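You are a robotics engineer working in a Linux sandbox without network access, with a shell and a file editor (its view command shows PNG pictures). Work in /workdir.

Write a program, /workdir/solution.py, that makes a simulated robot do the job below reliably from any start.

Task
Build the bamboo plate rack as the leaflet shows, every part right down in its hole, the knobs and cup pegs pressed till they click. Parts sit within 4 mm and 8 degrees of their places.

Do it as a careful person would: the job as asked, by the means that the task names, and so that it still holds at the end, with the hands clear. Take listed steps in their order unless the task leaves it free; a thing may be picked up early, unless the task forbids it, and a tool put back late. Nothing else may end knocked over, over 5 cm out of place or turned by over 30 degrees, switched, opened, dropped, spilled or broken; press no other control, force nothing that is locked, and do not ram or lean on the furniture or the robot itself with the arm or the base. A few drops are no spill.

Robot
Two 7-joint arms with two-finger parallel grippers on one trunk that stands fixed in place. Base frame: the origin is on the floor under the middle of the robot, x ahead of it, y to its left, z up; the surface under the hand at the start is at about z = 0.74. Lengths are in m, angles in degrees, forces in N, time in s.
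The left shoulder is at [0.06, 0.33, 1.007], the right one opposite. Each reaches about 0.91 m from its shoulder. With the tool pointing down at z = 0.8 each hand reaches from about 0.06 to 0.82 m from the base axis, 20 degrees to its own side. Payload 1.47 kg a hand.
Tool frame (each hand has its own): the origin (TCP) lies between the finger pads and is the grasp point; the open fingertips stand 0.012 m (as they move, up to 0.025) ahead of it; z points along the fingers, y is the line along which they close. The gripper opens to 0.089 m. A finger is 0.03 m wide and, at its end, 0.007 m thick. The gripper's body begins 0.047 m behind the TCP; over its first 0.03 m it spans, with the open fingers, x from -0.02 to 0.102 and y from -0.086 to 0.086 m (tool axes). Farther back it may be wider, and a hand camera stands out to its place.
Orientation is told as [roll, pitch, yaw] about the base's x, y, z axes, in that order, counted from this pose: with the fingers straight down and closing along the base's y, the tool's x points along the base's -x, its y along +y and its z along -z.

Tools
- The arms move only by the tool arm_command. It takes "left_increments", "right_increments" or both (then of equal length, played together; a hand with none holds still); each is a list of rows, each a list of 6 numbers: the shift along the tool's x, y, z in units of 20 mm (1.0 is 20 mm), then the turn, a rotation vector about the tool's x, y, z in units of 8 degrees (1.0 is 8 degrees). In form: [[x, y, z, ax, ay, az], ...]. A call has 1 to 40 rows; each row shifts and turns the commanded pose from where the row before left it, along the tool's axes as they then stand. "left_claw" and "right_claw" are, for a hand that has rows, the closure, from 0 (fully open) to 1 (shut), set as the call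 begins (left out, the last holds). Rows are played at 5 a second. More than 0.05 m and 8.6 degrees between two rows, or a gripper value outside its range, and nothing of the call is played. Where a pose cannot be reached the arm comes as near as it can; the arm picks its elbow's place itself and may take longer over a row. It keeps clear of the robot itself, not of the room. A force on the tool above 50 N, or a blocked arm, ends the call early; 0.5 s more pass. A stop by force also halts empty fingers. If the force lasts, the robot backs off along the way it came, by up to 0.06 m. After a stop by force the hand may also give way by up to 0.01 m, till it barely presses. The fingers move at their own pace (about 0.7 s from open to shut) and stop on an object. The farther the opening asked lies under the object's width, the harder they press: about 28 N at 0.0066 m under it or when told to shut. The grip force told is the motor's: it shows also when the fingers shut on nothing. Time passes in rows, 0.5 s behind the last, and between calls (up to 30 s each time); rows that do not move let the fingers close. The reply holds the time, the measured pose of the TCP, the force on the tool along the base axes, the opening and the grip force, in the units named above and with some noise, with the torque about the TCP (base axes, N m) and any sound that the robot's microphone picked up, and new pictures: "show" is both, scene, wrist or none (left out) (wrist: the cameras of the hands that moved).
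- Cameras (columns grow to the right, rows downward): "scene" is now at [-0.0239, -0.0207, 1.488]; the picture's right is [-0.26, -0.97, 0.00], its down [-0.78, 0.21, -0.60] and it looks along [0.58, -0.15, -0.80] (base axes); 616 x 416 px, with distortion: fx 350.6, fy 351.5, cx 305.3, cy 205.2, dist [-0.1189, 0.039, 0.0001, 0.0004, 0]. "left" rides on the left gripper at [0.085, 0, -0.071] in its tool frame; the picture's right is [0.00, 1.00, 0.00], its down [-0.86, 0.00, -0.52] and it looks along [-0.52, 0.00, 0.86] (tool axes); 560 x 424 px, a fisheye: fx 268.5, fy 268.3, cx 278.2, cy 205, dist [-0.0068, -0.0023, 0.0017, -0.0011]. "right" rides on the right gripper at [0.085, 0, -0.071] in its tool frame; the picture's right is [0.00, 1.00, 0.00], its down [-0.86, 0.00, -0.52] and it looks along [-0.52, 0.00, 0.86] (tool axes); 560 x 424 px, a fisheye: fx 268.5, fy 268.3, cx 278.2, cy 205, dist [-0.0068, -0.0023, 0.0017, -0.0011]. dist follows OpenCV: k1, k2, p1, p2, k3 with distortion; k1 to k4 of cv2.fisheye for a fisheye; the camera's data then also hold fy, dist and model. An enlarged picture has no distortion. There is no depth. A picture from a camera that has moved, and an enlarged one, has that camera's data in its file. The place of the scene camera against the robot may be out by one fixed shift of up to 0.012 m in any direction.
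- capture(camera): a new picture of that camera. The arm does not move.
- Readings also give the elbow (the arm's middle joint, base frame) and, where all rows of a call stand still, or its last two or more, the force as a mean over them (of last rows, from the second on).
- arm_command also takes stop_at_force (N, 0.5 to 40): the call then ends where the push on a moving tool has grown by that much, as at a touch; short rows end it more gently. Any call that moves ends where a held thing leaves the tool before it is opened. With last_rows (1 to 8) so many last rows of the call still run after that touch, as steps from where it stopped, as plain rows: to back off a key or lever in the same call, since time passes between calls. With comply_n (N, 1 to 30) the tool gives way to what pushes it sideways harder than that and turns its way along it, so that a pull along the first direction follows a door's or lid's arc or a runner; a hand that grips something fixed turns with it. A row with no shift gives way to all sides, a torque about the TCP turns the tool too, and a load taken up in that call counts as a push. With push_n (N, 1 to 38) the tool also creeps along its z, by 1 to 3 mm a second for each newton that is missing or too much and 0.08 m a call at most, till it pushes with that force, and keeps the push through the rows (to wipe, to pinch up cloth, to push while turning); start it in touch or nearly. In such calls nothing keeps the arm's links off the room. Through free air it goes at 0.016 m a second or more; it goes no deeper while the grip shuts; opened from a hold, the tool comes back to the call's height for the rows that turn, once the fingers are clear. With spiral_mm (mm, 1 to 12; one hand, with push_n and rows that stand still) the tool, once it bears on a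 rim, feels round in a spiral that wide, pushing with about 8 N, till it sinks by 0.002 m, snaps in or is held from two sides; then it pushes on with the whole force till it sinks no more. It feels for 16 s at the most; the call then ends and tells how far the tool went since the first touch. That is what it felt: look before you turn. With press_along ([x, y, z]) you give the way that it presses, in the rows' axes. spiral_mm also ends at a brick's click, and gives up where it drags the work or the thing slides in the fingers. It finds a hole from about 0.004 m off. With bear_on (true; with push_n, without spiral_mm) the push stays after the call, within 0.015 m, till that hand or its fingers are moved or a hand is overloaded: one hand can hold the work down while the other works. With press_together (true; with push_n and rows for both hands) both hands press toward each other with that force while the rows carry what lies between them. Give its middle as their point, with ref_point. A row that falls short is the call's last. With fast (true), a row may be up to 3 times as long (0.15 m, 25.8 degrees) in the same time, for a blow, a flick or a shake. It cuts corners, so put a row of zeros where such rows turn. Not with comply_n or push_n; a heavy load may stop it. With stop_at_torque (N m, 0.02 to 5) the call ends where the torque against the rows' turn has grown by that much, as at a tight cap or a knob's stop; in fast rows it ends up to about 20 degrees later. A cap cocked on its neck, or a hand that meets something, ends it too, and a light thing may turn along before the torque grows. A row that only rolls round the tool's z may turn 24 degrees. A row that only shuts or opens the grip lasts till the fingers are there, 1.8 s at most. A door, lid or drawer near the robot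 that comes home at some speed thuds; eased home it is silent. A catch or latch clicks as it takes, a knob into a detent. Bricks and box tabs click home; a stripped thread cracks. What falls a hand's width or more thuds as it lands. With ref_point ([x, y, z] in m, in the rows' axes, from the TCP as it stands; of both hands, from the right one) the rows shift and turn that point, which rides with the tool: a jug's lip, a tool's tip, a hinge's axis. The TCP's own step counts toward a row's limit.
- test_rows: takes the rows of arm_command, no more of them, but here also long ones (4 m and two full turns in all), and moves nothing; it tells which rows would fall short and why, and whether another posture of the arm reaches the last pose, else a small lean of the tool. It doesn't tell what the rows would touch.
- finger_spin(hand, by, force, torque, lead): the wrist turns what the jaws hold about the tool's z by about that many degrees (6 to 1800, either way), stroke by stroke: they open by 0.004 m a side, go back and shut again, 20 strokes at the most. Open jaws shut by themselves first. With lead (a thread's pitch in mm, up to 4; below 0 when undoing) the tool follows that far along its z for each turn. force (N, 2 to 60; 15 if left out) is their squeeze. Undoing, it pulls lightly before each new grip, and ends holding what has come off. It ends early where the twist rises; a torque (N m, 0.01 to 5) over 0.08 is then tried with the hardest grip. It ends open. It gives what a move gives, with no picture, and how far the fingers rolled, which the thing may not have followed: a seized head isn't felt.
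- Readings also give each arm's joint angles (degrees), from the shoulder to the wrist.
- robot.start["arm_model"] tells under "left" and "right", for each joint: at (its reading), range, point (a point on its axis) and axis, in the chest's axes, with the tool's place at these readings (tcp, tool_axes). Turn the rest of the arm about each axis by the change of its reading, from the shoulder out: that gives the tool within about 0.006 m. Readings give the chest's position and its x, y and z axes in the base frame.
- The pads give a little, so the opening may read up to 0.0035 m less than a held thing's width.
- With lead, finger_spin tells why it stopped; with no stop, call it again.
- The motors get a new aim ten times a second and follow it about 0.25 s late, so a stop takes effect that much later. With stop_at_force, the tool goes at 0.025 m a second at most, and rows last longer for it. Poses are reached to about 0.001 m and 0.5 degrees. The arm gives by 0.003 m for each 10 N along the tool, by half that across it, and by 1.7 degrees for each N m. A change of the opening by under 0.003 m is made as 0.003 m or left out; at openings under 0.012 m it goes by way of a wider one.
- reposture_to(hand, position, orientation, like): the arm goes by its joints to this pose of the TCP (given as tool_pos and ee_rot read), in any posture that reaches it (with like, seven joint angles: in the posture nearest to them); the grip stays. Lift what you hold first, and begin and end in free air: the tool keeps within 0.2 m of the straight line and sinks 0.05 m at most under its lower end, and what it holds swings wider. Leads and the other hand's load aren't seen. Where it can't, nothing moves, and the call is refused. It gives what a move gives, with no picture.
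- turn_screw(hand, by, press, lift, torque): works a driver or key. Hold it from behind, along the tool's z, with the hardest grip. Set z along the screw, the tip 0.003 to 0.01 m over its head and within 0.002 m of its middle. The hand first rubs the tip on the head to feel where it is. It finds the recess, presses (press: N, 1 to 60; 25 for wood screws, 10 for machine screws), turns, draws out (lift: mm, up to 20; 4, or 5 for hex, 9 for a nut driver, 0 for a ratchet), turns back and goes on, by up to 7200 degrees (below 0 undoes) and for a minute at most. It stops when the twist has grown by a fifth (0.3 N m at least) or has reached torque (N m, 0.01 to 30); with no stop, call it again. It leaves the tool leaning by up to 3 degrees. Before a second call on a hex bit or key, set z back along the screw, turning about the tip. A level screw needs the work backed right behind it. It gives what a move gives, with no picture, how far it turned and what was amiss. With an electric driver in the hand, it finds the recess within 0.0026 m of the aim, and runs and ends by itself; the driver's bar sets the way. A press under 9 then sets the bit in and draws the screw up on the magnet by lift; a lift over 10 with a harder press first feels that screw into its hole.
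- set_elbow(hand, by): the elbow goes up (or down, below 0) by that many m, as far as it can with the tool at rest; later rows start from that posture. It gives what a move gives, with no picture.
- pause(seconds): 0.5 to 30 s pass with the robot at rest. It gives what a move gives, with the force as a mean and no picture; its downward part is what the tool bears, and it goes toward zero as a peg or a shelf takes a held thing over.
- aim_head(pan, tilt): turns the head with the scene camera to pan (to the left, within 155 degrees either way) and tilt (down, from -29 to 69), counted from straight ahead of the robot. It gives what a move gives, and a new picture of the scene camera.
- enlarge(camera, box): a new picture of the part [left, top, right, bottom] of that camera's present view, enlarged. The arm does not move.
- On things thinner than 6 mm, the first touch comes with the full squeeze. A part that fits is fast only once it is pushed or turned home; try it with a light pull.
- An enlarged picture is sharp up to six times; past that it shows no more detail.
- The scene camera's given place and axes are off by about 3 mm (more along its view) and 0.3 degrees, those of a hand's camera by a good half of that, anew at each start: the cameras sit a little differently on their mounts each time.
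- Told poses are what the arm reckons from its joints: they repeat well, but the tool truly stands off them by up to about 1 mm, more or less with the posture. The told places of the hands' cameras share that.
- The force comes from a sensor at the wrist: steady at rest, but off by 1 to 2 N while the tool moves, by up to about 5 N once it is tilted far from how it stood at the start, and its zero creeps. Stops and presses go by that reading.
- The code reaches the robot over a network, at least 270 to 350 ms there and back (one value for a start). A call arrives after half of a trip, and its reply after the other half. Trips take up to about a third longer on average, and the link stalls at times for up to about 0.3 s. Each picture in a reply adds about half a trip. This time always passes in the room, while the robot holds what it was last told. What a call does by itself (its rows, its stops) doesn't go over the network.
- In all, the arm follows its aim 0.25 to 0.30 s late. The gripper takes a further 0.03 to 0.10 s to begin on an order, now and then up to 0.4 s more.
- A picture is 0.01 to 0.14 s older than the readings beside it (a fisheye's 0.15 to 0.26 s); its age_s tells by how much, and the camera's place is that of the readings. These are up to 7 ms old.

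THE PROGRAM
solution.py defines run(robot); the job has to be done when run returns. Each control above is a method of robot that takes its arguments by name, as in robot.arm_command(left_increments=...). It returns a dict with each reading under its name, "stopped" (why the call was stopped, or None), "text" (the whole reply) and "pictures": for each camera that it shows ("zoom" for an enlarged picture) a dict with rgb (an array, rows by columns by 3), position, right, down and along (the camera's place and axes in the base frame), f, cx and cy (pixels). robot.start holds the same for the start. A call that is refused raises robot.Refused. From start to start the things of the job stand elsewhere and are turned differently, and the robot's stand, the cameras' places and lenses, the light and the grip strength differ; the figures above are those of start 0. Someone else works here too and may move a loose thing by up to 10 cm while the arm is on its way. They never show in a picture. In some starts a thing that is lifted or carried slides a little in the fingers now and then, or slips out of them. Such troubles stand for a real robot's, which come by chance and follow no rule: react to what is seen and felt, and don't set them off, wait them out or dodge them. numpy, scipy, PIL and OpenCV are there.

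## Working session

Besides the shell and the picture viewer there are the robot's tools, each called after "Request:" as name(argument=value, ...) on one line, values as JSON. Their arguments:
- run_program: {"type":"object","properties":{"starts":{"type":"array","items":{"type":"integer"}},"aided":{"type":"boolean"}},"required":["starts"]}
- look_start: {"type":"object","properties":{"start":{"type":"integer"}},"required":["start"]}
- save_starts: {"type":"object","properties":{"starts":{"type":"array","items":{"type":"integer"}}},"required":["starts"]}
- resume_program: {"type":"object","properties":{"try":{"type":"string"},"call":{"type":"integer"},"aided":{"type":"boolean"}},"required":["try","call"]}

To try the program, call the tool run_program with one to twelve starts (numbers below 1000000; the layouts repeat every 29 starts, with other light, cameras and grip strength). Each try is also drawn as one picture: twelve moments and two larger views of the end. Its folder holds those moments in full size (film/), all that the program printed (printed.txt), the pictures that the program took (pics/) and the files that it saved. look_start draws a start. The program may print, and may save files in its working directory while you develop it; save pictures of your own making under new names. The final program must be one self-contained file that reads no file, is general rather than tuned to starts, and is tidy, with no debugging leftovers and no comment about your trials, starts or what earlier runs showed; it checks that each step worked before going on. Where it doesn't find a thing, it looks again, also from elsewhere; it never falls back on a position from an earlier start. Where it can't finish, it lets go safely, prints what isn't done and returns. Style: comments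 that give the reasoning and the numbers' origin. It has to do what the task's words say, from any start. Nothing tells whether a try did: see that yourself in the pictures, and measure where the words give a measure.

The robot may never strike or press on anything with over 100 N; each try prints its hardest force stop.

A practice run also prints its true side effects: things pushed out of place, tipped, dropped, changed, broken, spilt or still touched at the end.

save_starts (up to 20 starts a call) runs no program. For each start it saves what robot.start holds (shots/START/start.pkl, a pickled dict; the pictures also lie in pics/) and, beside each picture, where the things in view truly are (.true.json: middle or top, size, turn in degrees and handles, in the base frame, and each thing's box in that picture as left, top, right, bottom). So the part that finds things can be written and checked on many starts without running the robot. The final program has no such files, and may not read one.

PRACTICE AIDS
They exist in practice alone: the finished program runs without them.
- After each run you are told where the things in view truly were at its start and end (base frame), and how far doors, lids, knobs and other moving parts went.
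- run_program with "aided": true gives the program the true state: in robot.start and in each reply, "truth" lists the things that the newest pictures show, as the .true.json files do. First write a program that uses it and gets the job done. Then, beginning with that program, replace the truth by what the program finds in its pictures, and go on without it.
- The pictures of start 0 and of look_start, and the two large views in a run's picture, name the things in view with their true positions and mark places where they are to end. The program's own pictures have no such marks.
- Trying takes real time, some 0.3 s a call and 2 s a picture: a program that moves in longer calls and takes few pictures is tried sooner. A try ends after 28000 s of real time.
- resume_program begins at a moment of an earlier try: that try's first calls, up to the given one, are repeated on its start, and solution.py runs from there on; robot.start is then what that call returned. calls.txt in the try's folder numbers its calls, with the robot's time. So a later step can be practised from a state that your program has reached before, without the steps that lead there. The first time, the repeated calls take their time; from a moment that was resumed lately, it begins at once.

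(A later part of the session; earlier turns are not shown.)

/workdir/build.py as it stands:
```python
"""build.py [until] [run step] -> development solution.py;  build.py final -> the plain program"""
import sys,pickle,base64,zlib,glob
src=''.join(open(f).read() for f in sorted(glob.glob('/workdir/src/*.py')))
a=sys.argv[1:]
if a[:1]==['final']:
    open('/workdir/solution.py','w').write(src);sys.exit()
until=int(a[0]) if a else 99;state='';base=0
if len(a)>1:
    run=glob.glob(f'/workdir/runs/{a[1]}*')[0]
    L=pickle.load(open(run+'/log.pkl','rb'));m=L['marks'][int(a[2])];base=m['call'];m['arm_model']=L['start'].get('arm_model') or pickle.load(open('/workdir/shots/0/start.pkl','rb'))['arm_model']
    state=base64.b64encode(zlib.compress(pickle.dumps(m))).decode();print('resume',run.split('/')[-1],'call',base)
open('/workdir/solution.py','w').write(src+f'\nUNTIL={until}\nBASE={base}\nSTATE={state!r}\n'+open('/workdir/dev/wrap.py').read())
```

View /workdir/v/a.png

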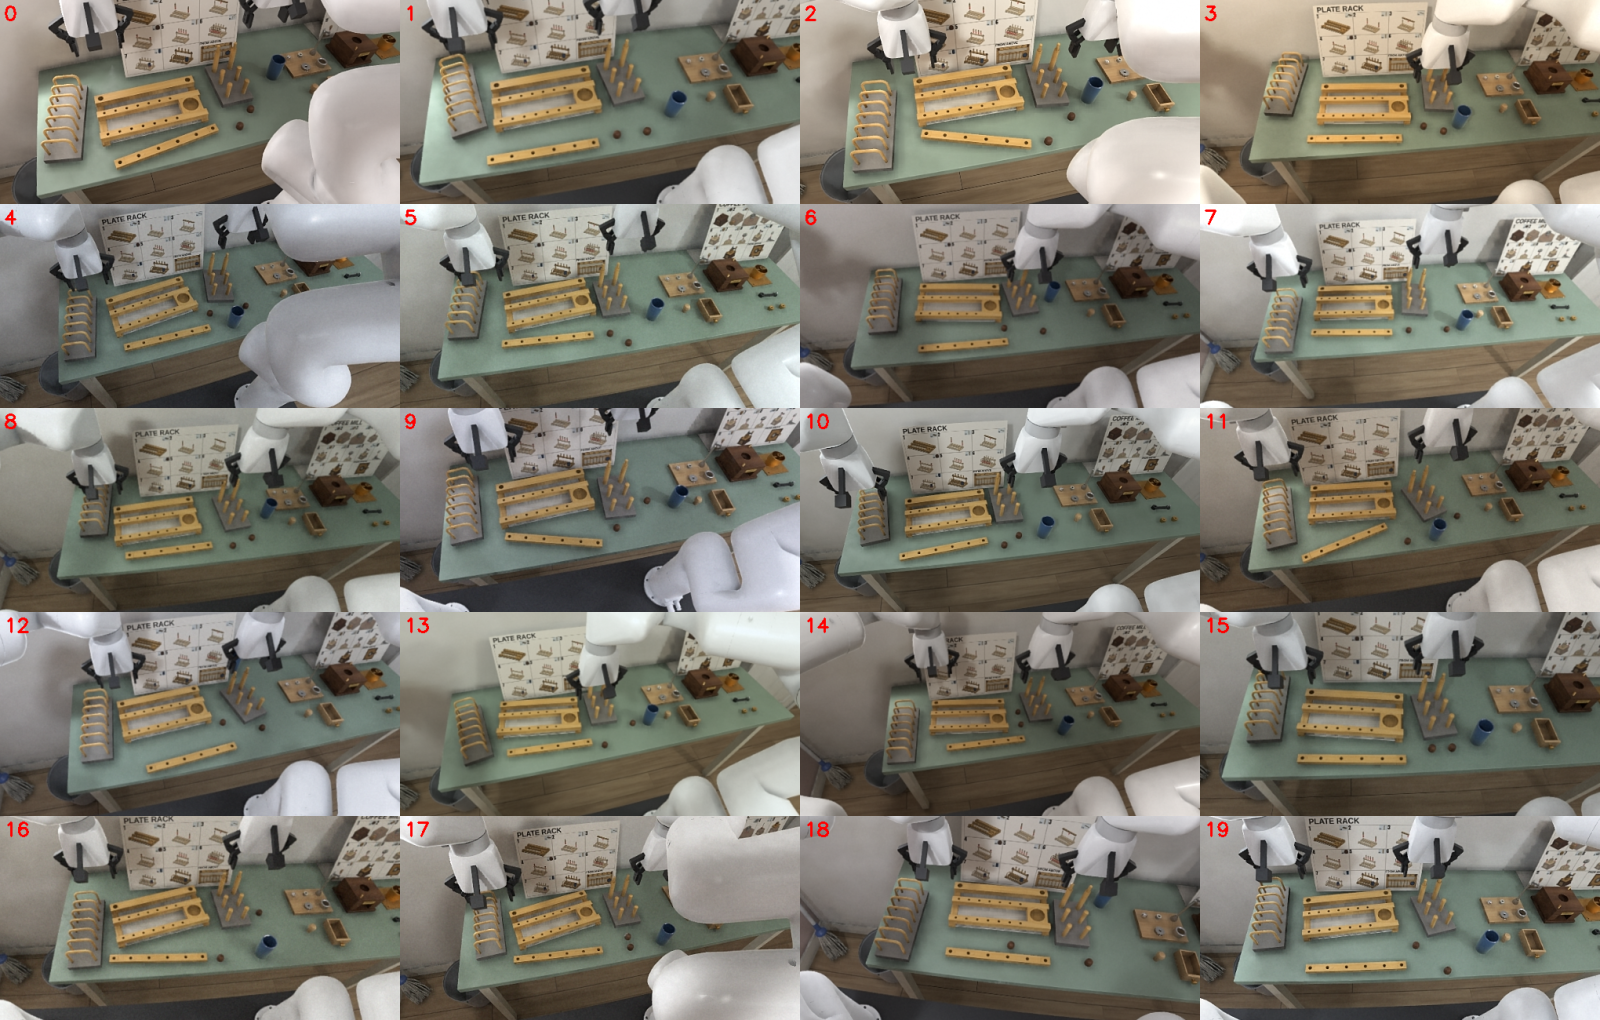

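```bash
cd /workdir && wc -l src/*.py dev/wrap.py build.py && cat src/a_geometry.py
```

```text
  218 src/a_geometry.py
  328 src/b_vision.py
  254 src/c_hand.py
  473 src/d_job.py
  101 dev/wrap.py
   12 build.py
 1386 total
import copy

import cv2
import numpy as np
from scipy.optimize import least_squares
from scipy.spatial.transform import Rotation

MM = 0.001
DEG = np.pi / 180
TABLE = 0.74                 # height of the bench, from the task's description


# ----------------------------------------------------------------------------
# Poses are 4 x 4 matrices in the base frame.
# ----------------------------------------------------------------------------

def pose(x=0.0, y=0.0, z=0.0, yaw=0.0, pitch=0.0, roll=0.0):
    T = np.eye(4)
    T[:3, :3] = Rotation.from_euler("xyz", [roll, pitch, yaw]).as_matrix()
    T[:3, 3] = x, y, z
    return T


def twist(d):
    """The pose made of a shift d[:3] and a rotation vector d[3:]."""
    T = np.eye(4)
    T[:3, :3] = Rotation.from_rotvec(d[3:]).as_matrix()
    T[:3, 3] = d[:3]
    return T


def untwist(T):
    return np.r_[T[:3, 3], Rotation.from_matrix(T[:3, :3]).as_rotvec()]


def inv(T):
    return np.linalg.inv(T)


def apply(T, points):
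    return np.asarray(points) @ T[:3, :3].T + T[:3, 3]


def moved(T, x=0.0, y=0.0, z=0.0):
    """T shifted along the base axes."""
    return pose(x, y, z) @ T


def yaw_of(T):
    return np.arctan2(T[1, 0], T[0, 0])


def lean_of(T):
    """Angle between the pose's z axis and the vertical."""
    return np.arccos(np.clip(T[2, 2], -1, 1))


def unit(v):
    return v / np.maximum(np.linalg.norm(v, axis=-1, keepdims=True), 1e-12)


def span(a, b, step):
    """Points from a to b, both included, at most `step` apart."""
    a, b = np.asarray(a, float), np.asarray(b, float)
    return np.linspace(a, b, int(np.ceil(np.linalg.norm(b - a) / step - 1e-9)) + 1)


def ring(x, y, z, radius, count):
    a = np.arange(count) * 2 * np.pi / count
    return np.c_[x + radius * np.cos(a), y + radius * np.sin(a), np.full(count, z)]


def chain(a, b, radius):
    """Balls (x, y, z, radius) that fill a rod from a to b."""
    centres = span(a, b, max(radius, 5 * MM))
    return np.c_[centres, np.full(len(centres), radius)]


def placed_balls(T, balls):
    return np.c_[apply(T, balls[:, :3]), balls[:, 3]]


def extent(T, balls, margin):
    """Points that enclose the balls at pose T."""
    return np.vstack([apply(T, balls[:, :3]) + way * (balls[:, 3:] + margin) for way in np.r_[np.eye(3), -np.eye(3)]])


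# ----------------------------------------------------------------------------
# Shapes. Each gives `balls`, which stand for it in collision checks, and
# `outline(eye)`: points of the edges seen from `eye`, with their outward
# normals and their tangents. All sizes were measured in enlarged pictures.
# ----------------------------------------------------------------------------

class Turned:
    """A solid of revolution about z, from its profile [(z, radius), ...] in mm."""

    def __init__(self, profile, look):
        self.look = look
        self.z, self.r = np.array(profile, float).T * MM
        self.height = self.z[-1]
        corners = np.c_[np.r_[0, self.r, 0], np.r_[self.z[0], self.z, self.z[-1]]]
        steps = np.diff(corners, axis=0)
        slopes = np.arctan2(-steps[:, 0], steps[:, 1])     # elevation of each face's normal
        samples = []
        for i, slope in enumerate(slopes):
            samples += [(*p, slope) for p in span(corners[i], corners[i + 1], MM)]
            if i + 1 < len(slopes) and slopes[i + 1] > slope:   # a convex corner has a fan of normals
                samples += [(*corners[i + 1], s) for s in span(slope, slopes[i + 1], 0.25 * DEG)]
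        self.samples = np.array(samples)
        z = span(self.r[1], self.height - self.r[-2], 5 * MM)
        self.balls = np.c_[0 * z, 0 * z, z, np.interp(z, self.z, self.r) + 0.5 * MM]

    def outline(self, eye):
        # The surface is seen edge-on where its normal is square to the line of sight.
        r, z, slope = self.samples.T
        reach, bearing = np.hypot(eye[0], eye[1]) + 1e-9, np.arctan2(eye[1], eye[0])
        cosine = (r + np.tan(slope) * (z - eye[2])) / reach
        seen = np.abs(cosine) < 1
        a = bearing + np.r_[np.arccos(cosine[seen]), -np.arccos(cosine[seen])]
        r, z, slope = np.tile(self.samples[seen].T, 2)
        points = np.c_[r * np.cos(a), r * np.sin(a), z]
        normals = np.c_[np.cos(slope) * np.cos(a), np.cos(slope) * np.sin(a), np.sin(slope)]
        sight = unit(eye - points)
        probe = points[:, None] + sight[:, None] * np.linspace(-0.06, 0.06, 60)[:, None]
        solid = np.interp(probe[..., 2], self.z, self.r, left=-1, right=-1)
        free = (np.hypot(probe[..., 0], probe[..., 1]) > solid - 0.2 * MM).all(axis=1)
        return points[free], normals[free], np.cross(normals, sight)[free]


class Hoop:
    """A U of 8 mm rod in the x-z plane, feet at z = 0, legs 80 mm apart."""

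    look = "wood"
    radius, half, bar, bend = 4 * MM, 40 * MM, 89 * MM, 18 * MM
    height = bar + radius

    def __init__(self):
        a = span(0, 90 * DEG, 4 * DEG)
        side = np.vstack([
            span([self.half, 0, 5 * MM], [self.half, 0, self.bar - self.bend], MM)[:-1],
            np.c_[self.half - self.bend * (1 - np.cos(a)), 0 * a, self.bar - self.bend * (1 - np.sin(a))],
            span([self.half - self.bend, 0, self.bar], [0, 0, self.bar], MM)[1:-1]])
        self.axis = np.vstack([side, side[::-1] * [-1, 1, 1]])
        self.along = unit(np.gradient(self.axis, axis=0))
        self.balls = np.c_[self.axis[::5], np.full(len(self.axis[::5]), self.radius + 0.5 * MM)]
        self.foot = Turned([(0, 3), (1, 4), (12, 4)], "wood")

    def outline(self, eye):
        toward = eye - self.axis
        toward -= self.along * (toward * self.along).sum(axis=1, keepdims=True)
        sine = np.minimum(self.radius / np.linalg.norm(toward, axis=1, keepdims=True), 1)
        sideways = np.cross(self.along, unit(toward)) * np.sqrt(1 - sine ** 2)
        normals = [sine * unit(toward) + s * sideways for s in (1, -1)]
        points = [self.axis + self.radius * n for n in normals]
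        for x in (self.half, -self.half):
            p, n, _ = self.foot.outline(eye - [x, 0, 0])
            points.append(p[p[:, 2] < 5 * MM] + [x, 0, 0])
            normals.append(n[p[:, 2] < 5 * MM])
        points, normals = np.vstack(points), np.vstack(normals)
        sight = unit(eye - points)
        gap = np.linalg.norm(np.cross(self.axis[None, ::2] - points[:, None], sight[:, None]), axis=2)
        free = gap.min(axis=1) > self.radius - 0.3 * MM
        return points[free], normals[free], np.cross(normals, sight)[free]


class Holes:
    """The rims of round holes [(x, y, z, radius), ...] in level faces."""

    look = "hole"

    def __init__(self, holes):
        self.points = np.vstack([ring(*h, int(h[3] * 8000)) for h in holes])
        self.normals = np.vstack([ring(0, 0, 0, 1, int(h[3] * 8000)) for h in holes])

    def outline(self, eye):
        return self.points, self.normals, np.cross(self.normals, [0, 0, 1])


POST = Turned([(0, 8), (1, 9), (109.7, 9), (110, 8.7), (110.01, 5), (132.5, 5), (134, 3.7)], "wood")
PEG = Turned([(0, 4), (1, 5), (11, 5), (11.01, 7), (61, 7), (67, 8.5), (73, 7.5), (76, 0.3)], "wood")
KNOB = Turned([(0, 11.7), (0.3, 12), (12, 12), (12.01, 11.4), (17, 10.9), (20.5, 7.5), (22, 0.3)], "knob")
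POT = Turned([(0, 24), (1, 25), (84, 25), (85, 24.5)], "pot")
HOOP = Hoop()

# The frame's origin is the middle of its top face; x points to its back bar, y to the left.
FRAME_TOP = TABLE + 36 * MM
POST_SEATS = [(72 * MM, y * MM) for y in (150, -150)]
HOOP_SEATS = [(-30 * MM, (146 - 36 * k) * MM) for k in range(7)]
POT_SEAT = (-30 * MM, -128 * MM)
FRAME_BALLS = np.vstack(
    [chain([x * MM, -0.16, -14 * MM], [x * MM, 0.16, -14 * MM], 15 * MM) for x in (-72, 10, 72)]
    + [chain([-0.078, y * MM, -14 * MM], [0.078, y * MM, -14 * MM], 15 * MM) for y in (-155, -128, 155)])


class Rail:
    """The cup rail, 330 x 26 x 16 mm, along y, with its underside at z = 0."""

    height = 16 * MM
    post_holes = [(0, y * MM, 16 * MM, 5.7 * MM) for y in (150, -150)]
    peg_holes = [(0, y * MM, 16 * MM, 5.5 * MM) for y in (93, 31, -31, -93)]
    balls = np.vstack([chain([x * MM, -0.158, 8 * MM], [x * MM, 0.158, 8 * MM], 8.5 * MM) for x in (-5, 5)])


RAIL = Rail()

# The two grey stands that the parts come in; origins in the middle, on the bench.
HOOP_SPOTS = [pose(40 * MM * k, 0, 4 * MM, yaw=90 * DEG) for k in range(-3, 4)]
POST_SPOTS = [pose(60 * MM, y * MM, 6 * MM) for y in (30, -30)]
PEG_SPOTS = [pose(x * MM, y * MM, 9 * MM) for x in (-60, 0) for y in (30, -30)]
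STAND_TOP = 20 * MM
PEG_STAND_BALLS = np.vstack([chain([-0.08, y, 0.012], [0.08, y, 0.012], 0.013) for y in span(-0.04, 0.04, 0.02)])
HOOP_STAND_BALLS = np.vstack([chain([-0.13, y, 0.008], [0.13, y, 0.008], 0.013) for y in span(-0.045, 0.045, 0.02)])

# The leaflet stands on the bench, 0.41 m wide and 0.32 m high, and leans back; origin: the middle
# of its foot. Its balls begin 3 mm before it and end 15 mm beside it, as it is found less exactly.
LEAFLET_LEAN = 14 * DEG
LEAFLET_BALLS = placed_balls(pose(pitch=LEAFLET_LEAN), np.array(
    [[0.017, y, z, 0.02] for y in span(-0.2, 0.2, 0.02) for z in span(0.02, 0.31, 0.02)]))
```

```bash
cd /workdir && cat src/b_vision.py
```

```text
# ----------------------------------------------------------------------------
# Seeing
# ----------------------------------------------------------------------------

class View:
    """One picture and the pose of its camera (axes: right, down, along)."""

    def __init__(self, picture, correction=None):
        self.picture = picture
        self.told = np.eye(4)
        self.told[:3] = np.array([picture[k] for k in ("right", "down", "along", "position")]).T
        self.camera = self.told if correction is None else self.told @ correction
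        self.rgb = np.asarray(picture["rgb"], np.float32)
        self.cache = {}
        self.hidden = None                # if set: hidden(eye, points) tells which can't be seen

    def as_from(self, other, hidden):
        """This picture as if taken from the other's place: right for what the hand holds."""
        view = copy.copy(self)
        view.told, view.camera, view.hidden = other.told, other.camera, hidden
        return view

    def project(self, points, camera=None):
        """Pixel (column, row) of points in the base frame."""
        return to_pixels(self.picture, apply(inv(self.camera if camera is None else camera), points))

    def inside(self, pixels, border=3):
        rows, columns = self.rgb.shape[:2]
        return ((pixels > border) & (pixels < [columns - 1 - border, rows - 1 - border])).all(axis=-1)

    def shows(self, pixels):
        """Whether the room is seen there: in a hand's camera the gripper fills the picture's
        lower part, and the corners beyond 63 degrees are black."""
        if self.picture.get("model") != "fisheye":
            return self.inside(pixels, 0)
        u, v = pixels[..., 0] - self.picture["cx"], pixels[..., 1] - self.picture["cy"]
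        fingers = (v > 35) & (np.abs(u) > 85) & (np.abs(u) < 100 + v)
        return self.inside(pixels, 0) & (np.hypot(u, v) < 285) & (v < 160) & ~fingers

    def pixel_size(self, point):
        """What one pixel spans at that point, in m."""
        return abs(apply(inv(self.camera), point)[2]) / self.picture["f"]

    def smooth(self, sigma):
        sigma = round(sigma * 2) / 2
        if sigma not in self.cache:
            self.cache[sigma] = cv2.GaussianBlur(self.rgb, (0, 0), sigma)
        return self.cache[sigma]

    def colours(self):
        """Maps from 0 to 1 of how much each pixel looks like each material.

        Light and colour cast vary, so colours are judged against the green bench.
        """
        if "colours" not in self.cache:
            red, green, blue = np.log(self.smooth(0.5) + 8).transpose(2, 0, 1)
            greenness = np.where(green > np.log(45), 2 * green - red - blue - 2 * np.abs(red - blue), -9)
            bench = greenness >= np.percentile(greenness, 92)
            warm = red - blue - np.median((red - blue)[bench])
            bright = green - np.median(green[bench])
            reddish = red - green - np.median((red - green)[bench])

            def ramp(value, low, high):
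                return np.clip((value - low) / (high - low), 0, 1).astype(np.float32)

            self.cache["colours"] = {
                "wood": ramp(warm, 0.15, 0.55) * ramp(bright, -1.0, -0.6),
                "knob": ramp(reddish, 0.2, 0.45) * ramp(bright, -0.35, -0.7),
                "pot": ramp(warm, -0.15, -0.45),
                "paper": ramp(reddish, 0.08, 0.18) * ramp(warm, 0.55, 0.35) * ramp(bright, -0.6, -0.3),
                "clutter": np.maximum(ramp(reddish, 0.08, 0.2), ramp(warm, -0.15, -0.3))}
        return self.cache["colours"]


def to_pixels(lens, p):
    """OpenCV's pinhole, radial or fisheye projection of points in the camera's axes."""
    if lens.get("model") == "fisheye":
        off = np.hypot(p[..., 0], p[..., 1])
        angle = np.arctan2(off, p[..., 2])
        bent = angle * np.polyval([*lens["dist"][::-1], 1], angle ** 2)
        flat = p[..., :2] * (bent / np.maximum(off, 1e-9))[..., None]
    else:
        flat = p[..., :2] / np.maximum(p[..., 2:], 1e-3)
        if "dist" in lens:
            r2 = np.minimum((flat ** 2).sum(axis=-1, keepdims=True), 3)
            flat = flat * (1 + lens["dist"][0] * r2 + lens["dist"][1] * r2 ** 2)
    return flat * [lens["f"], lens.get("fy", lens["f"])] + [lens["cx"], lens["cy"]]


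def sample(image, pixels):
    """The image at an array of pixels of shape (rows, columns, 2); 0 outside."""
    return cv2.remap(image, pixels.astype(np.float32), None, cv2.INTER_LINEAR)


def search(views, groups, region, yaws, count=1):
    """Coarse search for a level pose at which each of the groups (colour, points, weight)
    shows its colour, or doesn't if its weight is below 0.

    The points' z is their true height. Returns up to `count` (score, pose), the best
    first; a score of 1 is a perfect match.
    """
    cell = 2 * MM
    points = np.vstack([g for _, g, _ in groups])
    weights = np.concatenate([np.full(len(g), w / len(g), np.float32) for _, g, w in groups])
    keys = [(colour, round(z / (2 * cell)) * 2 * cell) for colour, g, _ in groups for z in g[:, 2]]
    pad = int(np.hypot(points[:, 0], points[:, 1]).max() / cell) + 2
    (x0, x1), (y0, y1) = region
    nx, ny = int((x1 - x0) / cell) + 1, int((y1 - y0) / cell) + 1
    X, Y = np.meshgrid(x0 + cell * np.arange(-pad, nx + pad), y0 + cell * np.arange(-pad, ny + pad), indexing="ij")
    layers = {}                           # the pictures laid onto each level, averaged
    for colour, z in set(keys):
        pixels = [v.project(np.stack([X, Y, np.full_like(X, z)], axis=-1)) for v in views]
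        seen = [v.shows(p) for v, p in zip(views, pixels)]
        total = sum(sample(v.colours()[colour], p) * s for v, p, s in zip(views, pixels, seen))
        layers[colour, z] = (total / np.maximum(sum(seen), 1)).astype(np.float32)
    best, best_yaw = np.full((nx, ny), -9, np.float32), np.zeros((nx, ny))
    for yaw in yaws:
        cells = np.round(apply(pose(yaw=yaw), points)[:, :2] / cell).astype(int) + pad
        score = np.zeros((nx, ny), np.float32)
        for (i, j), key, weight in zip(cells, keys, weights):
            score += weight * layers[key][i:i + nx, j:j + ny]
        best_yaw[score > best] = yaw
        best = np.maximum(best, score)
    best = cv2.GaussianBlur(best, (0, 0), 0.7)
    found = []
    for _ in range(count):
        i, j = np.unravel_index(best.argmax(), best.shape)
        found.append((float(best[i, j]), pose(x0 + i * cell, y0 + j * cell, TABLE, best_yaw[i, j])))
        best[max(i - 10, 0):i + 11, max(j - 10, 0):j + 11] = -9
    return found


def edge_strength(look, outer, inner, level):
    """How strongly the step from colour `inner` to `outer`, as a share of the colour `level`
    round there, speaks for the thing's edge."""
    step = (outer - inner) / (level + 25)
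    light, cool = (step[..., 0] + step[..., 1]) / 2, step[..., 2] - step[..., 0]
    if look == "hole":                    # the face round a hole is lighter than its wall
        return np.maximum(light, 0)
    if look == "knob":                    # knobs are darker and redder than all but the fingers
        return np.maximum(step[..., 1], 0) + 0.5 * np.maximum(cool, 0)
    if look == "pot":
        return np.maximum(-cool, 0) + 0.5 * np.abs(light)
    return np.maximum(cool, 0) + 0.5 * np.abs(light)


class Fit:
    """Fits a shape's outline to the edges in some views.

    The pose may change from `guess` along and about the axes of the pose `axes`, by about
    `sigma` (three shifts, three turns). `scan` {index: half range} names those of the six
    that are first tried out in a grid.
    Results: `pose`; `support`, the share of the outline that has an edge under it; `spread`,
    the standard deviations of the six; `matches`, the edge points for the camera calibration.
    """

    def __init__(self, views, shape, guess, sigma, scan=None, axes=None):
        self.views, self.shape, self.guess = views, shape, guess
        self.axes = pose(*guess[:3, 3]) if axes is None else axes
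        self.sigma = np.maximum(np.array(sigma, float), 1e-6)
        self.change = np.zeros(6)
        self.support, self.spread, self.swell, self.matches = 0.0, self.sigma, 0.0, []
        if scan:
            self.scan(scan)
        for reach in (1.6 * MM, 1.0 * MM, 0.6 * MM, 0.6 * MM):
            self.refine(reach)
        self.pose = self.posed(self.change)

    def posed(self, change):
        return self.axes @ twist(change) @ inv(self.axes) @ self.guess

    def outline(self, view):
        """The outline as it now lies in a view: points, pixels, normals in the picture, and
        how far the pixels move for a change of each of the six."""
        T, eye = self.posed(self.change), view.camera[:3, 3]
        points, normals, tangents = self.shape.outline(apply(inv(T), eye))
        pixels = view.project(apply(T, points))
        keep = view.inside(pixels, 6)
        if view.hidden is not None:
            keep &= ~view.hidden(eye, apply(T, points))
        _, first = np.unique(np.round(pixels[keep] / 3), axis=0, return_index=True)
        points, normals, tangents, pixels = (a[keep][first] for a in (points, normals, tangents, pixels))
        along = unit(view.project(apply(T, points + 1e-4 * tangents)) - pixels)
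        across = along[:, ::-1] * [1, -1]
        outward = view.project(apply(T, points + 1e-4 * normals)) - pixels
        across *= np.sign((across * outward).sum(axis=1, keepdims=True))
        motion = np.stack([view.project(apply(self.posed(self.change + d), points)) - pixels
                           for d in 1e-4 * np.eye(6)], axis=-1) / 1e-4
        return points, pixels, across, motion

    def scan(self, ranges):
        outlines = [(v, self.outline(v)) for v in self.views]
        outlines = [(v, o) for v, o in outlines if len(o[0])]
        if not outlines:
            return
        # Steps that move the outline by about 0.8 mm, over a picture blurred to match.
        blur = max(1.0, 0.5 * MM / outlines[0][0].pixel_size(self.guess[:3, 3]))
        motion = np.vstack([o[3] for _, o in outlines])
        pace = np.sqrt((motion ** 2).sum(axis=1).mean(axis=0)) + 1e-9
        counts = {k: min(int(np.ceil(r * pace[k] / (1.6 * blur))), 20) for k, r in ranges.items()}
        grid = np.meshgrid(*[np.linspace(-ranges[k], ranges[k], 2 * counts[k] + 1) if k in ranges else [0.0]
                             for k in range(6)])
        trials = np.stack([g.ravel() for g in grid], axis=1)
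        score = np.zeros(len(trials))
        for view, (_, pixels, across, motion) in outlines:
            some = slice(None, None, max(1, len(pixels) // 150))
            image, step = view.smooth(blur), blur * across[some]
            for k in range(0, len(trials), 4000):
                at = pixels[some] + np.einsum("pij,tj->tpi", motion[some], trials[k:k + 4000])
                outer, inner = sample(image, at + step), sample(image, at - step)
                strength = edge_strength(self.shape.look, outer, inner, (outer + inner) / 2)
                strength *= view.inside(at, 2 * blur)
                score[k:k + 4000] += (strength / (strength + 0.08)).mean(axis=1)
        self.change = trials[score.argmax()]

    def refine(self, reach):
        rows, offsets, weights, edges = [], [], [], []
        for view in self.views:
            points, pixels, across, motion = self.outline(view)
            if not len(points):
                continue
            size = view.pixel_size(apply(self.posed(self.change), points.mean(axis=0)))
            width = max(reach / size, 2.0)
            steps = np.arange(-np.ceil(width) - 1.5, np.ceil(width) + 1.6, 0.5)
            colours = sample(view.smooth(1.0), pixels[:, None] + steps[:, None] * across[:, None])
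            strength = edge_strength(self.shape.look, colours[:, 4:], colours[:, :-4], colours.mean(axis=1)[:, None])
            steps = steps[2:-2]
            # Of the peaks along each normal take the best, preferring near ones.
            peak = (strength[:, 1:-1] >= strength[:, :-2]) & (strength[:, 1:-1] > strength[:, 2:])
            merit = peak * strength[:, 1:-1] / (strength[:, 1:-1] + 0.1) * np.exp(-0.5 * (steps[1:-1] / width) ** 2)
            k, n = merit.argmax(axis=1) + 1, np.arange(len(points))
            a, b, c = strength[n, k - 1], strength[n, k], strength[n, k + 1]
            offset = steps[k] + 0.25 * (a - c) / np.minimum(a - 2 * b + c, -1e-9)
            found = (merit.max(axis=1) > 0) & (b > 0.03)
            offset *= found
            # An edge is good to about 0.1 mm (round parts have facets), or a third of a pixel.
            # A seventh unknown swells the whole outline, for blur and for errors in the sizes.
            noise = max(0.1 * MM / size, 0.3)
            rows.append(np.c_[np.einsum("pi,pij->pj", across, motion), np.full(len(points), 1 / size)] / noise)
            offsets.append(offset / noise)
            weights.append(found * b / (b + 0.1))
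            edges.append((view, points, pixels + offset[:, None] * across, across))
        if not rows:
            return
        rows, offsets, weights = np.vstack(rows), np.concatenate(offsets), np.concatenate(weights)
        stiffness, step = np.r_[self.sigma, 0.2 * MM] ** -2, np.zeros(7)
        for width in np.array([1.4, 1.0, 0.7, 0.5, 0.35]) * reach / (0.1 * MM):
            # Neighbouring points err alike, so four of them count as one.
            w = weights / 4 / (1 + ((offsets - rows @ step) / width) ** 2) ** 2
            normal = rows.T @ (rows * w[:, None]) + np.diag(stiffness)
            step = np.linalg.solve(normal, rows.T @ (w * offsets) - np.r_[self.change, 0] * stiffness)
        self.change, self.swell = self.change + step[:6], step[6]
        self.spread = np.sqrt(np.diag(np.linalg.inv(normal)))[:6]
        close = (weights > 0) & (np.abs(offsets - rows @ step) < 3)
        self.support = float(close.mean())
        parts = np.split(close, np.cumsum([len(e[1]) for e in edges])[:-1])
        self.matches = [(e[0], *(a[good] for a in e[1:])) for e, good in zip(edges, parts)]


def frame_holes(posts=(0, 1), hoops=range(7)):
    """The frame's holes for those posts and hoops."""
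    holes = [(*POST_SEATS[k], 0, 9.5 * MM) for k in posts]
    return holes + [(HOOP_SEATS[k][0] + s * HOOP.half, HOOP_SEATS[k][1], 0, 4.5 * MM) for k in hoops for s in (-1, 1)]


def find_frame(views, region):
    """Its three bars are wood; the gaps between them, its holes and its surroundings are not."""
    def line(x, y0, y1):
        return span([x * MM, y0 * MM, FRAME_TOP], [x * MM, y1 * MM, FRAME_TOP], 18 * MM)

    bars = np.vstack([line(x, -160, 164) for x in (-78, -62, 2, 18, 62, 82)])
    gaps = np.vstack([line(x, -75, 125) for x in (-48, -20, 29, 40)])
    ends = np.array([[x * MM, y * MM, FRAME_TOP] for x in (-70, 10, 72) for y in (-182, 182)])
    holes = np.array(frame_holes())[:, :3] + [0, 0, FRAME_TOP]
    groups = [("wood", bars, 1)] + [("wood", g, -1 / 3) for g in (gaps, ends, holes)]
    score, T = search(views, groups, region, span(-45 * DEG, 45 * DEG, 1.5 * DEG))[0]
    return score, moved(T, z=FRAME_TOP - TABLE)


def find_rail(views, region):
    top = TABLE + RAIL.height
    face = np.vstack([span([x * MM, -0.16, top], [x * MM, 0.16, top], 20 * MM) for x in (-9, 9)])
    flanks = np.vstack([span([x * MM, -0.16, top], [x * MM, 0.16, top], 20 * MM) for x in (-24, 24)])
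    ends = np.array([[0, y, top] for y in (-0.177, 0.177)])
    holes = np.array(RAIL.post_holes + RAIL.peg_holes)[:, :3] + [0, 0, TABLE]
    groups = [("wood", face, 1)] + [("wood", g, -1 / 3) for g in (flanks, ends, holes)]
    return search(views, groups, region, span(-90 * DEG, 90 * DEG, 1.5 * DEG))[0]


def find_stand(views, items, region):
    """Finds a stand by the parts [(shape, spot), ...] that are in it."""
    inside, outside = [], []
    for shape, spot in items:
        axis = apply(moved(spot, z=TABLE), shape.balls[::3, :3])
        axis = axis[axis[:, 2] > TABLE + STAND_TOP + 5 * MM]
        inside.append(axis)
        gap = shape.balls[:, 3].max() + 7 * MM
        outside += [axis[::2] + d for d in ([gap, 0, 0], [-gap, 0, 0], [0, gap, 0], [0, -gap, 0])]
    groups = [("wood", np.vstack(inside), 1), ("wood", np.vstack(outside), -1)]
    return search(views, groups, region, span(-40 * DEG, 40 * DEG, 2 * DEG))[0]


def find_knobs(views, region, count):
    """Dark red spots of a knob's size with bare bench round them."""
    z = TABLE + KNOB.height / 2
    inside = np.vstack([ring(0, 0, z, r * MM, n) for r, n in ((3, 4), (8, 10))])
    outside = ring(0, 0, z, 20 * MM, 16)
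    return search(views, [("knob", inside, 1), ("knob", outside, -0.5), ("clutter", outside, -0.5)], region, [0], count)


def find_pot(views, region):
    """Goes by the upper half: the glossy lower half mirrors the bench."""
    top = TABLE + POT.height
    inside = np.vstack([ring(0, 0, z, 21 * MM, 12) for z in (top, top - 25 * MM)])
    return search(views, [("pot", inside, 1), ("pot", ring(0, 0, top, 31 * MM, 24), -1)], region, [0])[0]


def find_leaflet(views, region):
    """The sheet's lowest strip is white, with green bench before it and beside it."""
    def line(x, z, y0, y1):
        return span([x + z * np.tan(LEAFLET_LEAN), y0, TABLE + z], [x + z * np.tan(LEAFLET_LEAN), y1, TABLE + z], 0.02)

    sheet = np.vstack([line(0, z, -0.2, 0.2) for z in (5 * MM, 12 * MM)])
    ends = np.vstack([line(0, z, y, y + 0.015) for z in (10 * MM, 25 * MM) for y in (-0.23, 0.215)])
    groups = [("paper", sheet, 1), ("paper", line(-6 * MM, 0, -0.2, 0.2), -1), ("paper", ends, -0.5)]
    return search(views, groups, region, span(-6 * DEG, 6 * DEG, 1.5 * DEG))[0]
```

```bash
cd /workdir && cat src/c_hand.py
```

```text
# ----------------------------------------------------------------------------
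# The hands
# ----------------------------------------------------------------------------

WIDE_OPEN = 88.7 * MM
STILL = [0.0] * 6


def tool(x=0.0, y=0.0, z=0.0, yaw=0.0, tilt=0.0, roll=0.0):
    """A tool pose. With all angles 0 the fingers point down and the camera is on the
    robot's side of them; tilt points the fingers away from the camera."""
    return pose(x, y, z, yaw, -tilt, roll) @ np.diag([-1.0, 1, -1, 1])


def fingertip(opening):
    """How far the fingertips stand ahead of the TCP: they swing on links, from 12 mm when
    wide open to 24.5 mm when nearly shut."""
    return 24.5 * MM - 12.5 * MM * ((opening - 8 * MM) / (WIDE_OPEN - 8 * MM)) ** 2


def hand_boxes(opening):
    """The hand as boxes (low and high corner) in the tool frame, measured in side views."""
    half, tip = opening / 2 / MM, fingertip(opening) / MM
    finger = [((-16, half, tip - 14), (16, half + 8, tip)),
              ((-16, half, tip - 44), (16, half + 14, tip - 14)),
              ((-14, half, -42), (14, half + 32, -18)),                 # knuckle
              ((-14, 0, -80), (14, min(half + 52, 90), -38))]           # links
    mirrored = [((a[0], -b[1], a[2]), (b[0], -a[1], b[2])) for a, b in finger]
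    body = [((-24, -53, -65), (31, 53, -47)), ((-38, -53, -160), (38, 53, -65)),
            ((72, -15, -103), (112, 15, -66)),                          # camera
            ((-58, -15, -135), (90, 15, -85)),                          # its strut, and a block behind
            ((-60, -60, -300), (60, 60, -160))]                         # wrist
    return np.array(finger + mirrored + body) * MM


def box_gaps(boxes, points):
    """Distance of each point from the nearest box."""
    outside = np.maximum(np.maximum(boxes[:, 0] - points[:, None], points[:, None] - boxes[:, 1]), 0)
    return np.sqrt((outside ** 2).sum(axis=2).min(axis=1))


def clearance(T, opening, balls, load=None):
    """The least gap, up to 30 mm, between the balls and a hand at T with the balls `load` in it."""
    local = apply(inv(T), balls[:, :3])
    near = (np.abs(local - [0.02, 0, -0.13]) < [0.13, 0.13, 0.2]).all(axis=1)
    gap = np.min(box_gaps(hand_boxes(opening), local[near]) - balls[near, 3], initial=30 * MM)
    if load is not None:
        near = ((local > load[:, :3].min(axis=0) - 0.07) & (local < load[:, :3].max(axis=0) + 0.07)).all(axis=1)
        apart = np.linalg.norm(local[near, None] - load[:, :3], axis=2) - balls[near, 3:] - load[:, 3]
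        gap = np.min(apart, initial=gap)
    return gap


def lowest(T, opening):
    """Height of the lowest corner of a hand at T."""
    return T[2, 3] + (hand_boxes(opening) * T[2, :3]).min(axis=1).sum(axis=1).min()


class Arm:
    """The arm's joints, from the model that the robot gives.

    Left to itself the arm lets its elbow wander with every long turn of the hand, till a joint
    meets its stop. So long ways go by the joints, between postures with the elbow straight up.
    """

    def __init__(self, model, chest):
        self.at, self.range = np.array(model["at"]) * DEG, np.array(model["range"]) * DEG
        self.points, self.axes = np.array(model["point"]) + chest, unit(np.array(model["axis"]))
        self.crosses = np.array([np.cross(np.eye(3), axis) for axis in self.axes])
        self.tool = np.eye(4)
        self.tool[:3] = np.array([*model["tool_axes"], np.add(model["tcp"], chest)]).T
        self.shoulder = self.points[0]

    def forward(self, joints):
        """The tool's pose, and a point on each joint's axis and that axis."""
        T, points, axes = np.eye(4), [], []
        for point, axis, cross, angle in zip(self.points, self.axes, self.crosses, joints - self.at):
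            points.append(apply(T, point))
            axes.append(T[:3, :3] @ axis)
            link = np.eye(4)
            link[:3, :3] += np.sin(angle) * cross + (1 - np.cos(angle)) * cross @ cross
            link[:3, 3] = point - link[:3, :3] @ point
            T = T @ link
        return T @ self.tool, np.array(points), np.array(axes)

    def posture(self, T, near=None):
        """Joint angles for the pose T, or None. The third joint, which swings the elbow aside,
        stays at 0 or as it is in `near`."""
        if near is None:
            near = np.array([0, 0, 0, 100, 0, 80, 0]) * DEG
            offset = T[:3, 3] - 0.25 * T[:3, 2] - self.shoulder
            near[0] = np.arctan2(offset[1], offset[0]) * self.axes[0, 2]
            start, _, axes = self.forward(near)
            near[6] = yaw_of(T @ inv(start)) * axes[6, 2]
        joints, free = near.copy(), np.arange(7) != 2
        for _ in range(15):
            now, points, axes = self.forward(joints)
            error = np.r_[T[:3, 3] - now[:3, 3], untwist(T @ inv(now))[3:]]
            if np.abs(error).max() < 0.3 * MM:
                joints[6] = (joints[6] + np.pi) % (2 * np.pi) - np.pi
                return joints if self.slack(joints) > 0 and self.stretch(joints) < 0.644 else None
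            jacobian = np.c_[np.cross(axes, now[:3, 3] - points), axes].T[:, free]
            step = np.linalg.solve(jacobian.T @ jacobian + 1e-5 * np.eye(6), jacobian.T @ error)
            joints[free] += step / max(np.abs(step).max() / 0.5, 1)
        return None

    def slack(self, joints):
        """The least angle that a joint has left to its stop."""
        return np.minimum(joints - self.range[:, 0], self.range[:, 1] - joints).min()

    def stretch(self, joints):
        """From shoulder to wrist; with the arm straight it is 0.65 m."""
        return np.linalg.norm(self.forward(joints)[1][5] - self.shoulder)

    def sweep(self, start, goal):
        """Tool poses, about 15 mm apart, as the joints go evenly from one posture to another."""
        count = int(np.abs((goal - start) * [0.7, 0.7, 0.4, 0.5, 0.3, 0.3, 0.11]).sum() / (20 * MM)) + 2
        return [self.forward(joints)[0] for joints in np.linspace(start, goal, count)]


class Hand:
    """One arm with its gripper and camera.

    The robot takes steps from the pose it was last told, so that pose is tracked in `aim`.
    """

    def __init__(self, robot, side):
        self.robot, self.side, self.reply = robot, side, robot.start
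        self.sign = 1 if side == "left" else -1
        self.arm = Arm(robot.start["arm_model"][side], robot.start["chest position"])
        self.aim = self.now
        self.lens = {k: v for k, v in robot.start["pictures"][side].items() if k != "rgb"}
        self.mount = inv(self.now) @ View(robot.start["pictures"][side]).told
        self.correction = np.eye(4)       # of the camera's told pose; see Job.calibrate
        self.claw = 0.0
        self.clicked = False              # whether a click was heard since this was last cleared
        self.load = None                  # the part that is held ...
        self.held = None                  # ... and its pose in the tool frame

    @property
    def now(self):
        roll, pitch, yaw = np.array(self.reply[self.side + "_ee_rot"]) * DEG
        return tool(*self.reply[self.side + "_tool_pos"], yaw, -pitch, roll)

    @property
    def joints(self):
        return np.array(self.reply[self.side + "_joint angles"]) * DEG

    @property
    def opening(self):
        return self.reply[self.side + "_width"]

    def rows(self, goals, step):
        """The robot's rows (units of 20 mm and 8 degrees) straight from `aim` through the goals."""
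        poses = [self.aim]
        for goal in goals:
            start = poses[-1]
            way = untwist(inv(start) @ goal)
            count = max(np.linalg.norm(way[:3]) / step, np.linalg.norm(way[3:]) / (5 * DEG), 1e-3)
            poses += [start @ twist(share * way) for share in span(0, 1, 1 / count)[1:]]
        return [(untwist(inv(a) @ b) / np.repeat([20 * MM, 8 * DEG], 3)).tolist() for a, b in zip(poses, poses[1:])]

    def play(self, rows, **options):
        options.update({self.side + "_increments": rows, self.side + "_claw": self.claw})
        self.reply = self.robot.arm_command(**options)
        self.clicked |= "snap" in self.reply["text"]
        if "out of reach" in self.reply["text"]:
            self.aim = self.now
            raise Trouble(f"the {self.side} arm can't reach its goal")
        return self.reply["stopped"]

    def arrive(self, goal):
        """Checks the end of a move through free air. The arm lands within about 0.5 mm, but for
        some seconds after a hard press it stands up to 6 mm aside."""
        miss = untwist(inv(goal) @ self.now)
        self.aim = goal
        if self.reply["stopped"] or np.linalg.norm(miss[:3]) > 12 * MM or np.linalg.norm(miss[3:]) > 4 * DEG:
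            self.aim = self.now
            raise Trouble(f"the {self.side} hand fell short of its goal ({self.reply['stopped']})")

    def move(self, *goals, step=30 * MM, settle=0):
        """Straight through free air. Two rows to settle bring the arm to rest for a picture."""
        rows = self.rows(goals, step) + [STILL] * settle
        any(self.play(rows[k:k + 40]) for k in range(0, len(rows), 40))
        self.arrive(goals[-1])

    def swing(self, goal, joints):
        """To goal by the joints."""
        angles = Rotation.from_matrix((goal @ inv(tool()))[:3, :3]).as_euler("xyz", degrees=True)
        try:
            self.reply = self.robot.reposture_to(hand=self.side, position=goal[:3, 3].tolist(),
                                                 orientation=angles.tolist(), like=(joints / DEG).tolist())
        except self.robot.Refused:        # then the same way by rows
            self.move(*self.arm.sweep(self.joints, joints)[1:-1], goal)
        self.arrive(goal)

    def feel(self, goal, force, step=2 * MM):
        """Straight toward goal till the push has grown by `force`; tells whether it did.

        The arm stops 0.25 s late and gives 0.3 mm a newton: at 2 mm a row that adds 8 N.
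        """
        start, rows = self.aim, self.rows([goal], step)
        touched = any(self.play(rows[k:k + 40], stop_at_force=force) for k in range(0, len(rows), 40))
        self.aim = goal
        if touched:                       # the aim then stays on the line, level with the tool
            along = unit(goal[:3, 3] - start[:3, 3])
            self.aim = moved(goal, *along * ((self.now[:3, 3] - goal[:3, 3]) @ along))
        return touched

    def press(self, line, force, done):
        """Pushes straight down from a touch till `done()` or till the push reaches `force`.

        The arm yields by 0.7 mm a newton, and a third as much outward, which would tip a post
        over. So it presses by small steps, and each brings the tool back over the pose `line`.
        """
        inward = unit(self.arm.shoulder[:2] - line[:2, 3])
        idle = self.reply[self.side + "_force"][2]
        for _ in range(20):
            if done() or self.reply[self.side + "_force"][2] - idle > force:
                break
            drift = untwist(inv(moved(line, z=self.now[2, 3] - line[2, 3])) @ self.now)
            goal = moved(self.aim @ twist(-0.7 * drift), *inward * 0.8 * MM, -2.5 * MM)
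            if self.play(self.rows([goal], 5 * MM) + [STILL] * 2):
                self.aim = self.now
                break
            self.aim = goal
        self.move(moved(line, z=self.now[2, 3] - line[2, 3]), step=5 * MM, settle=1)

    def set_opening(self, opening):
        """Takes effect with the next move."""
        self.claw = float(np.clip(1 - opening / WIDE_OPEN, 0, 1))

    def grip(self, opening):
        self.set_opening(opening)
        self.play([STILL] * 3)

    def look(self):
        return View(self.robot.capture(camera=self.side)["pictures"][self.side], self.correction)

    def zoom(self, points):
        """An enlarged picture that takes in the points, as far as the camera sees them."""
        pixels = to_pixels(self.lens, apply(inv(self.now @ self.mount @ self.correction), points))
        size = np.array([560, 424])
        low, high = np.clip(pixels.min(axis=0), 0, size), np.clip(pixels.max(axis=0), 0, size)
        half = int(np.clip((high - low).max() / 2 + 8, 45, 150))
        u, v = np.clip((low + high) / 2, half, size - half).astype(int).tolist()
        reply = self.robot.enlarge(camera=self.side, box=[u - half, v - half, u + half, v + half])
        return View(reply["pictures"]["zoom"], self.correction)


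class Trouble(Exception):
    """A step went wrong in a way that calls for a fresh look."""
```

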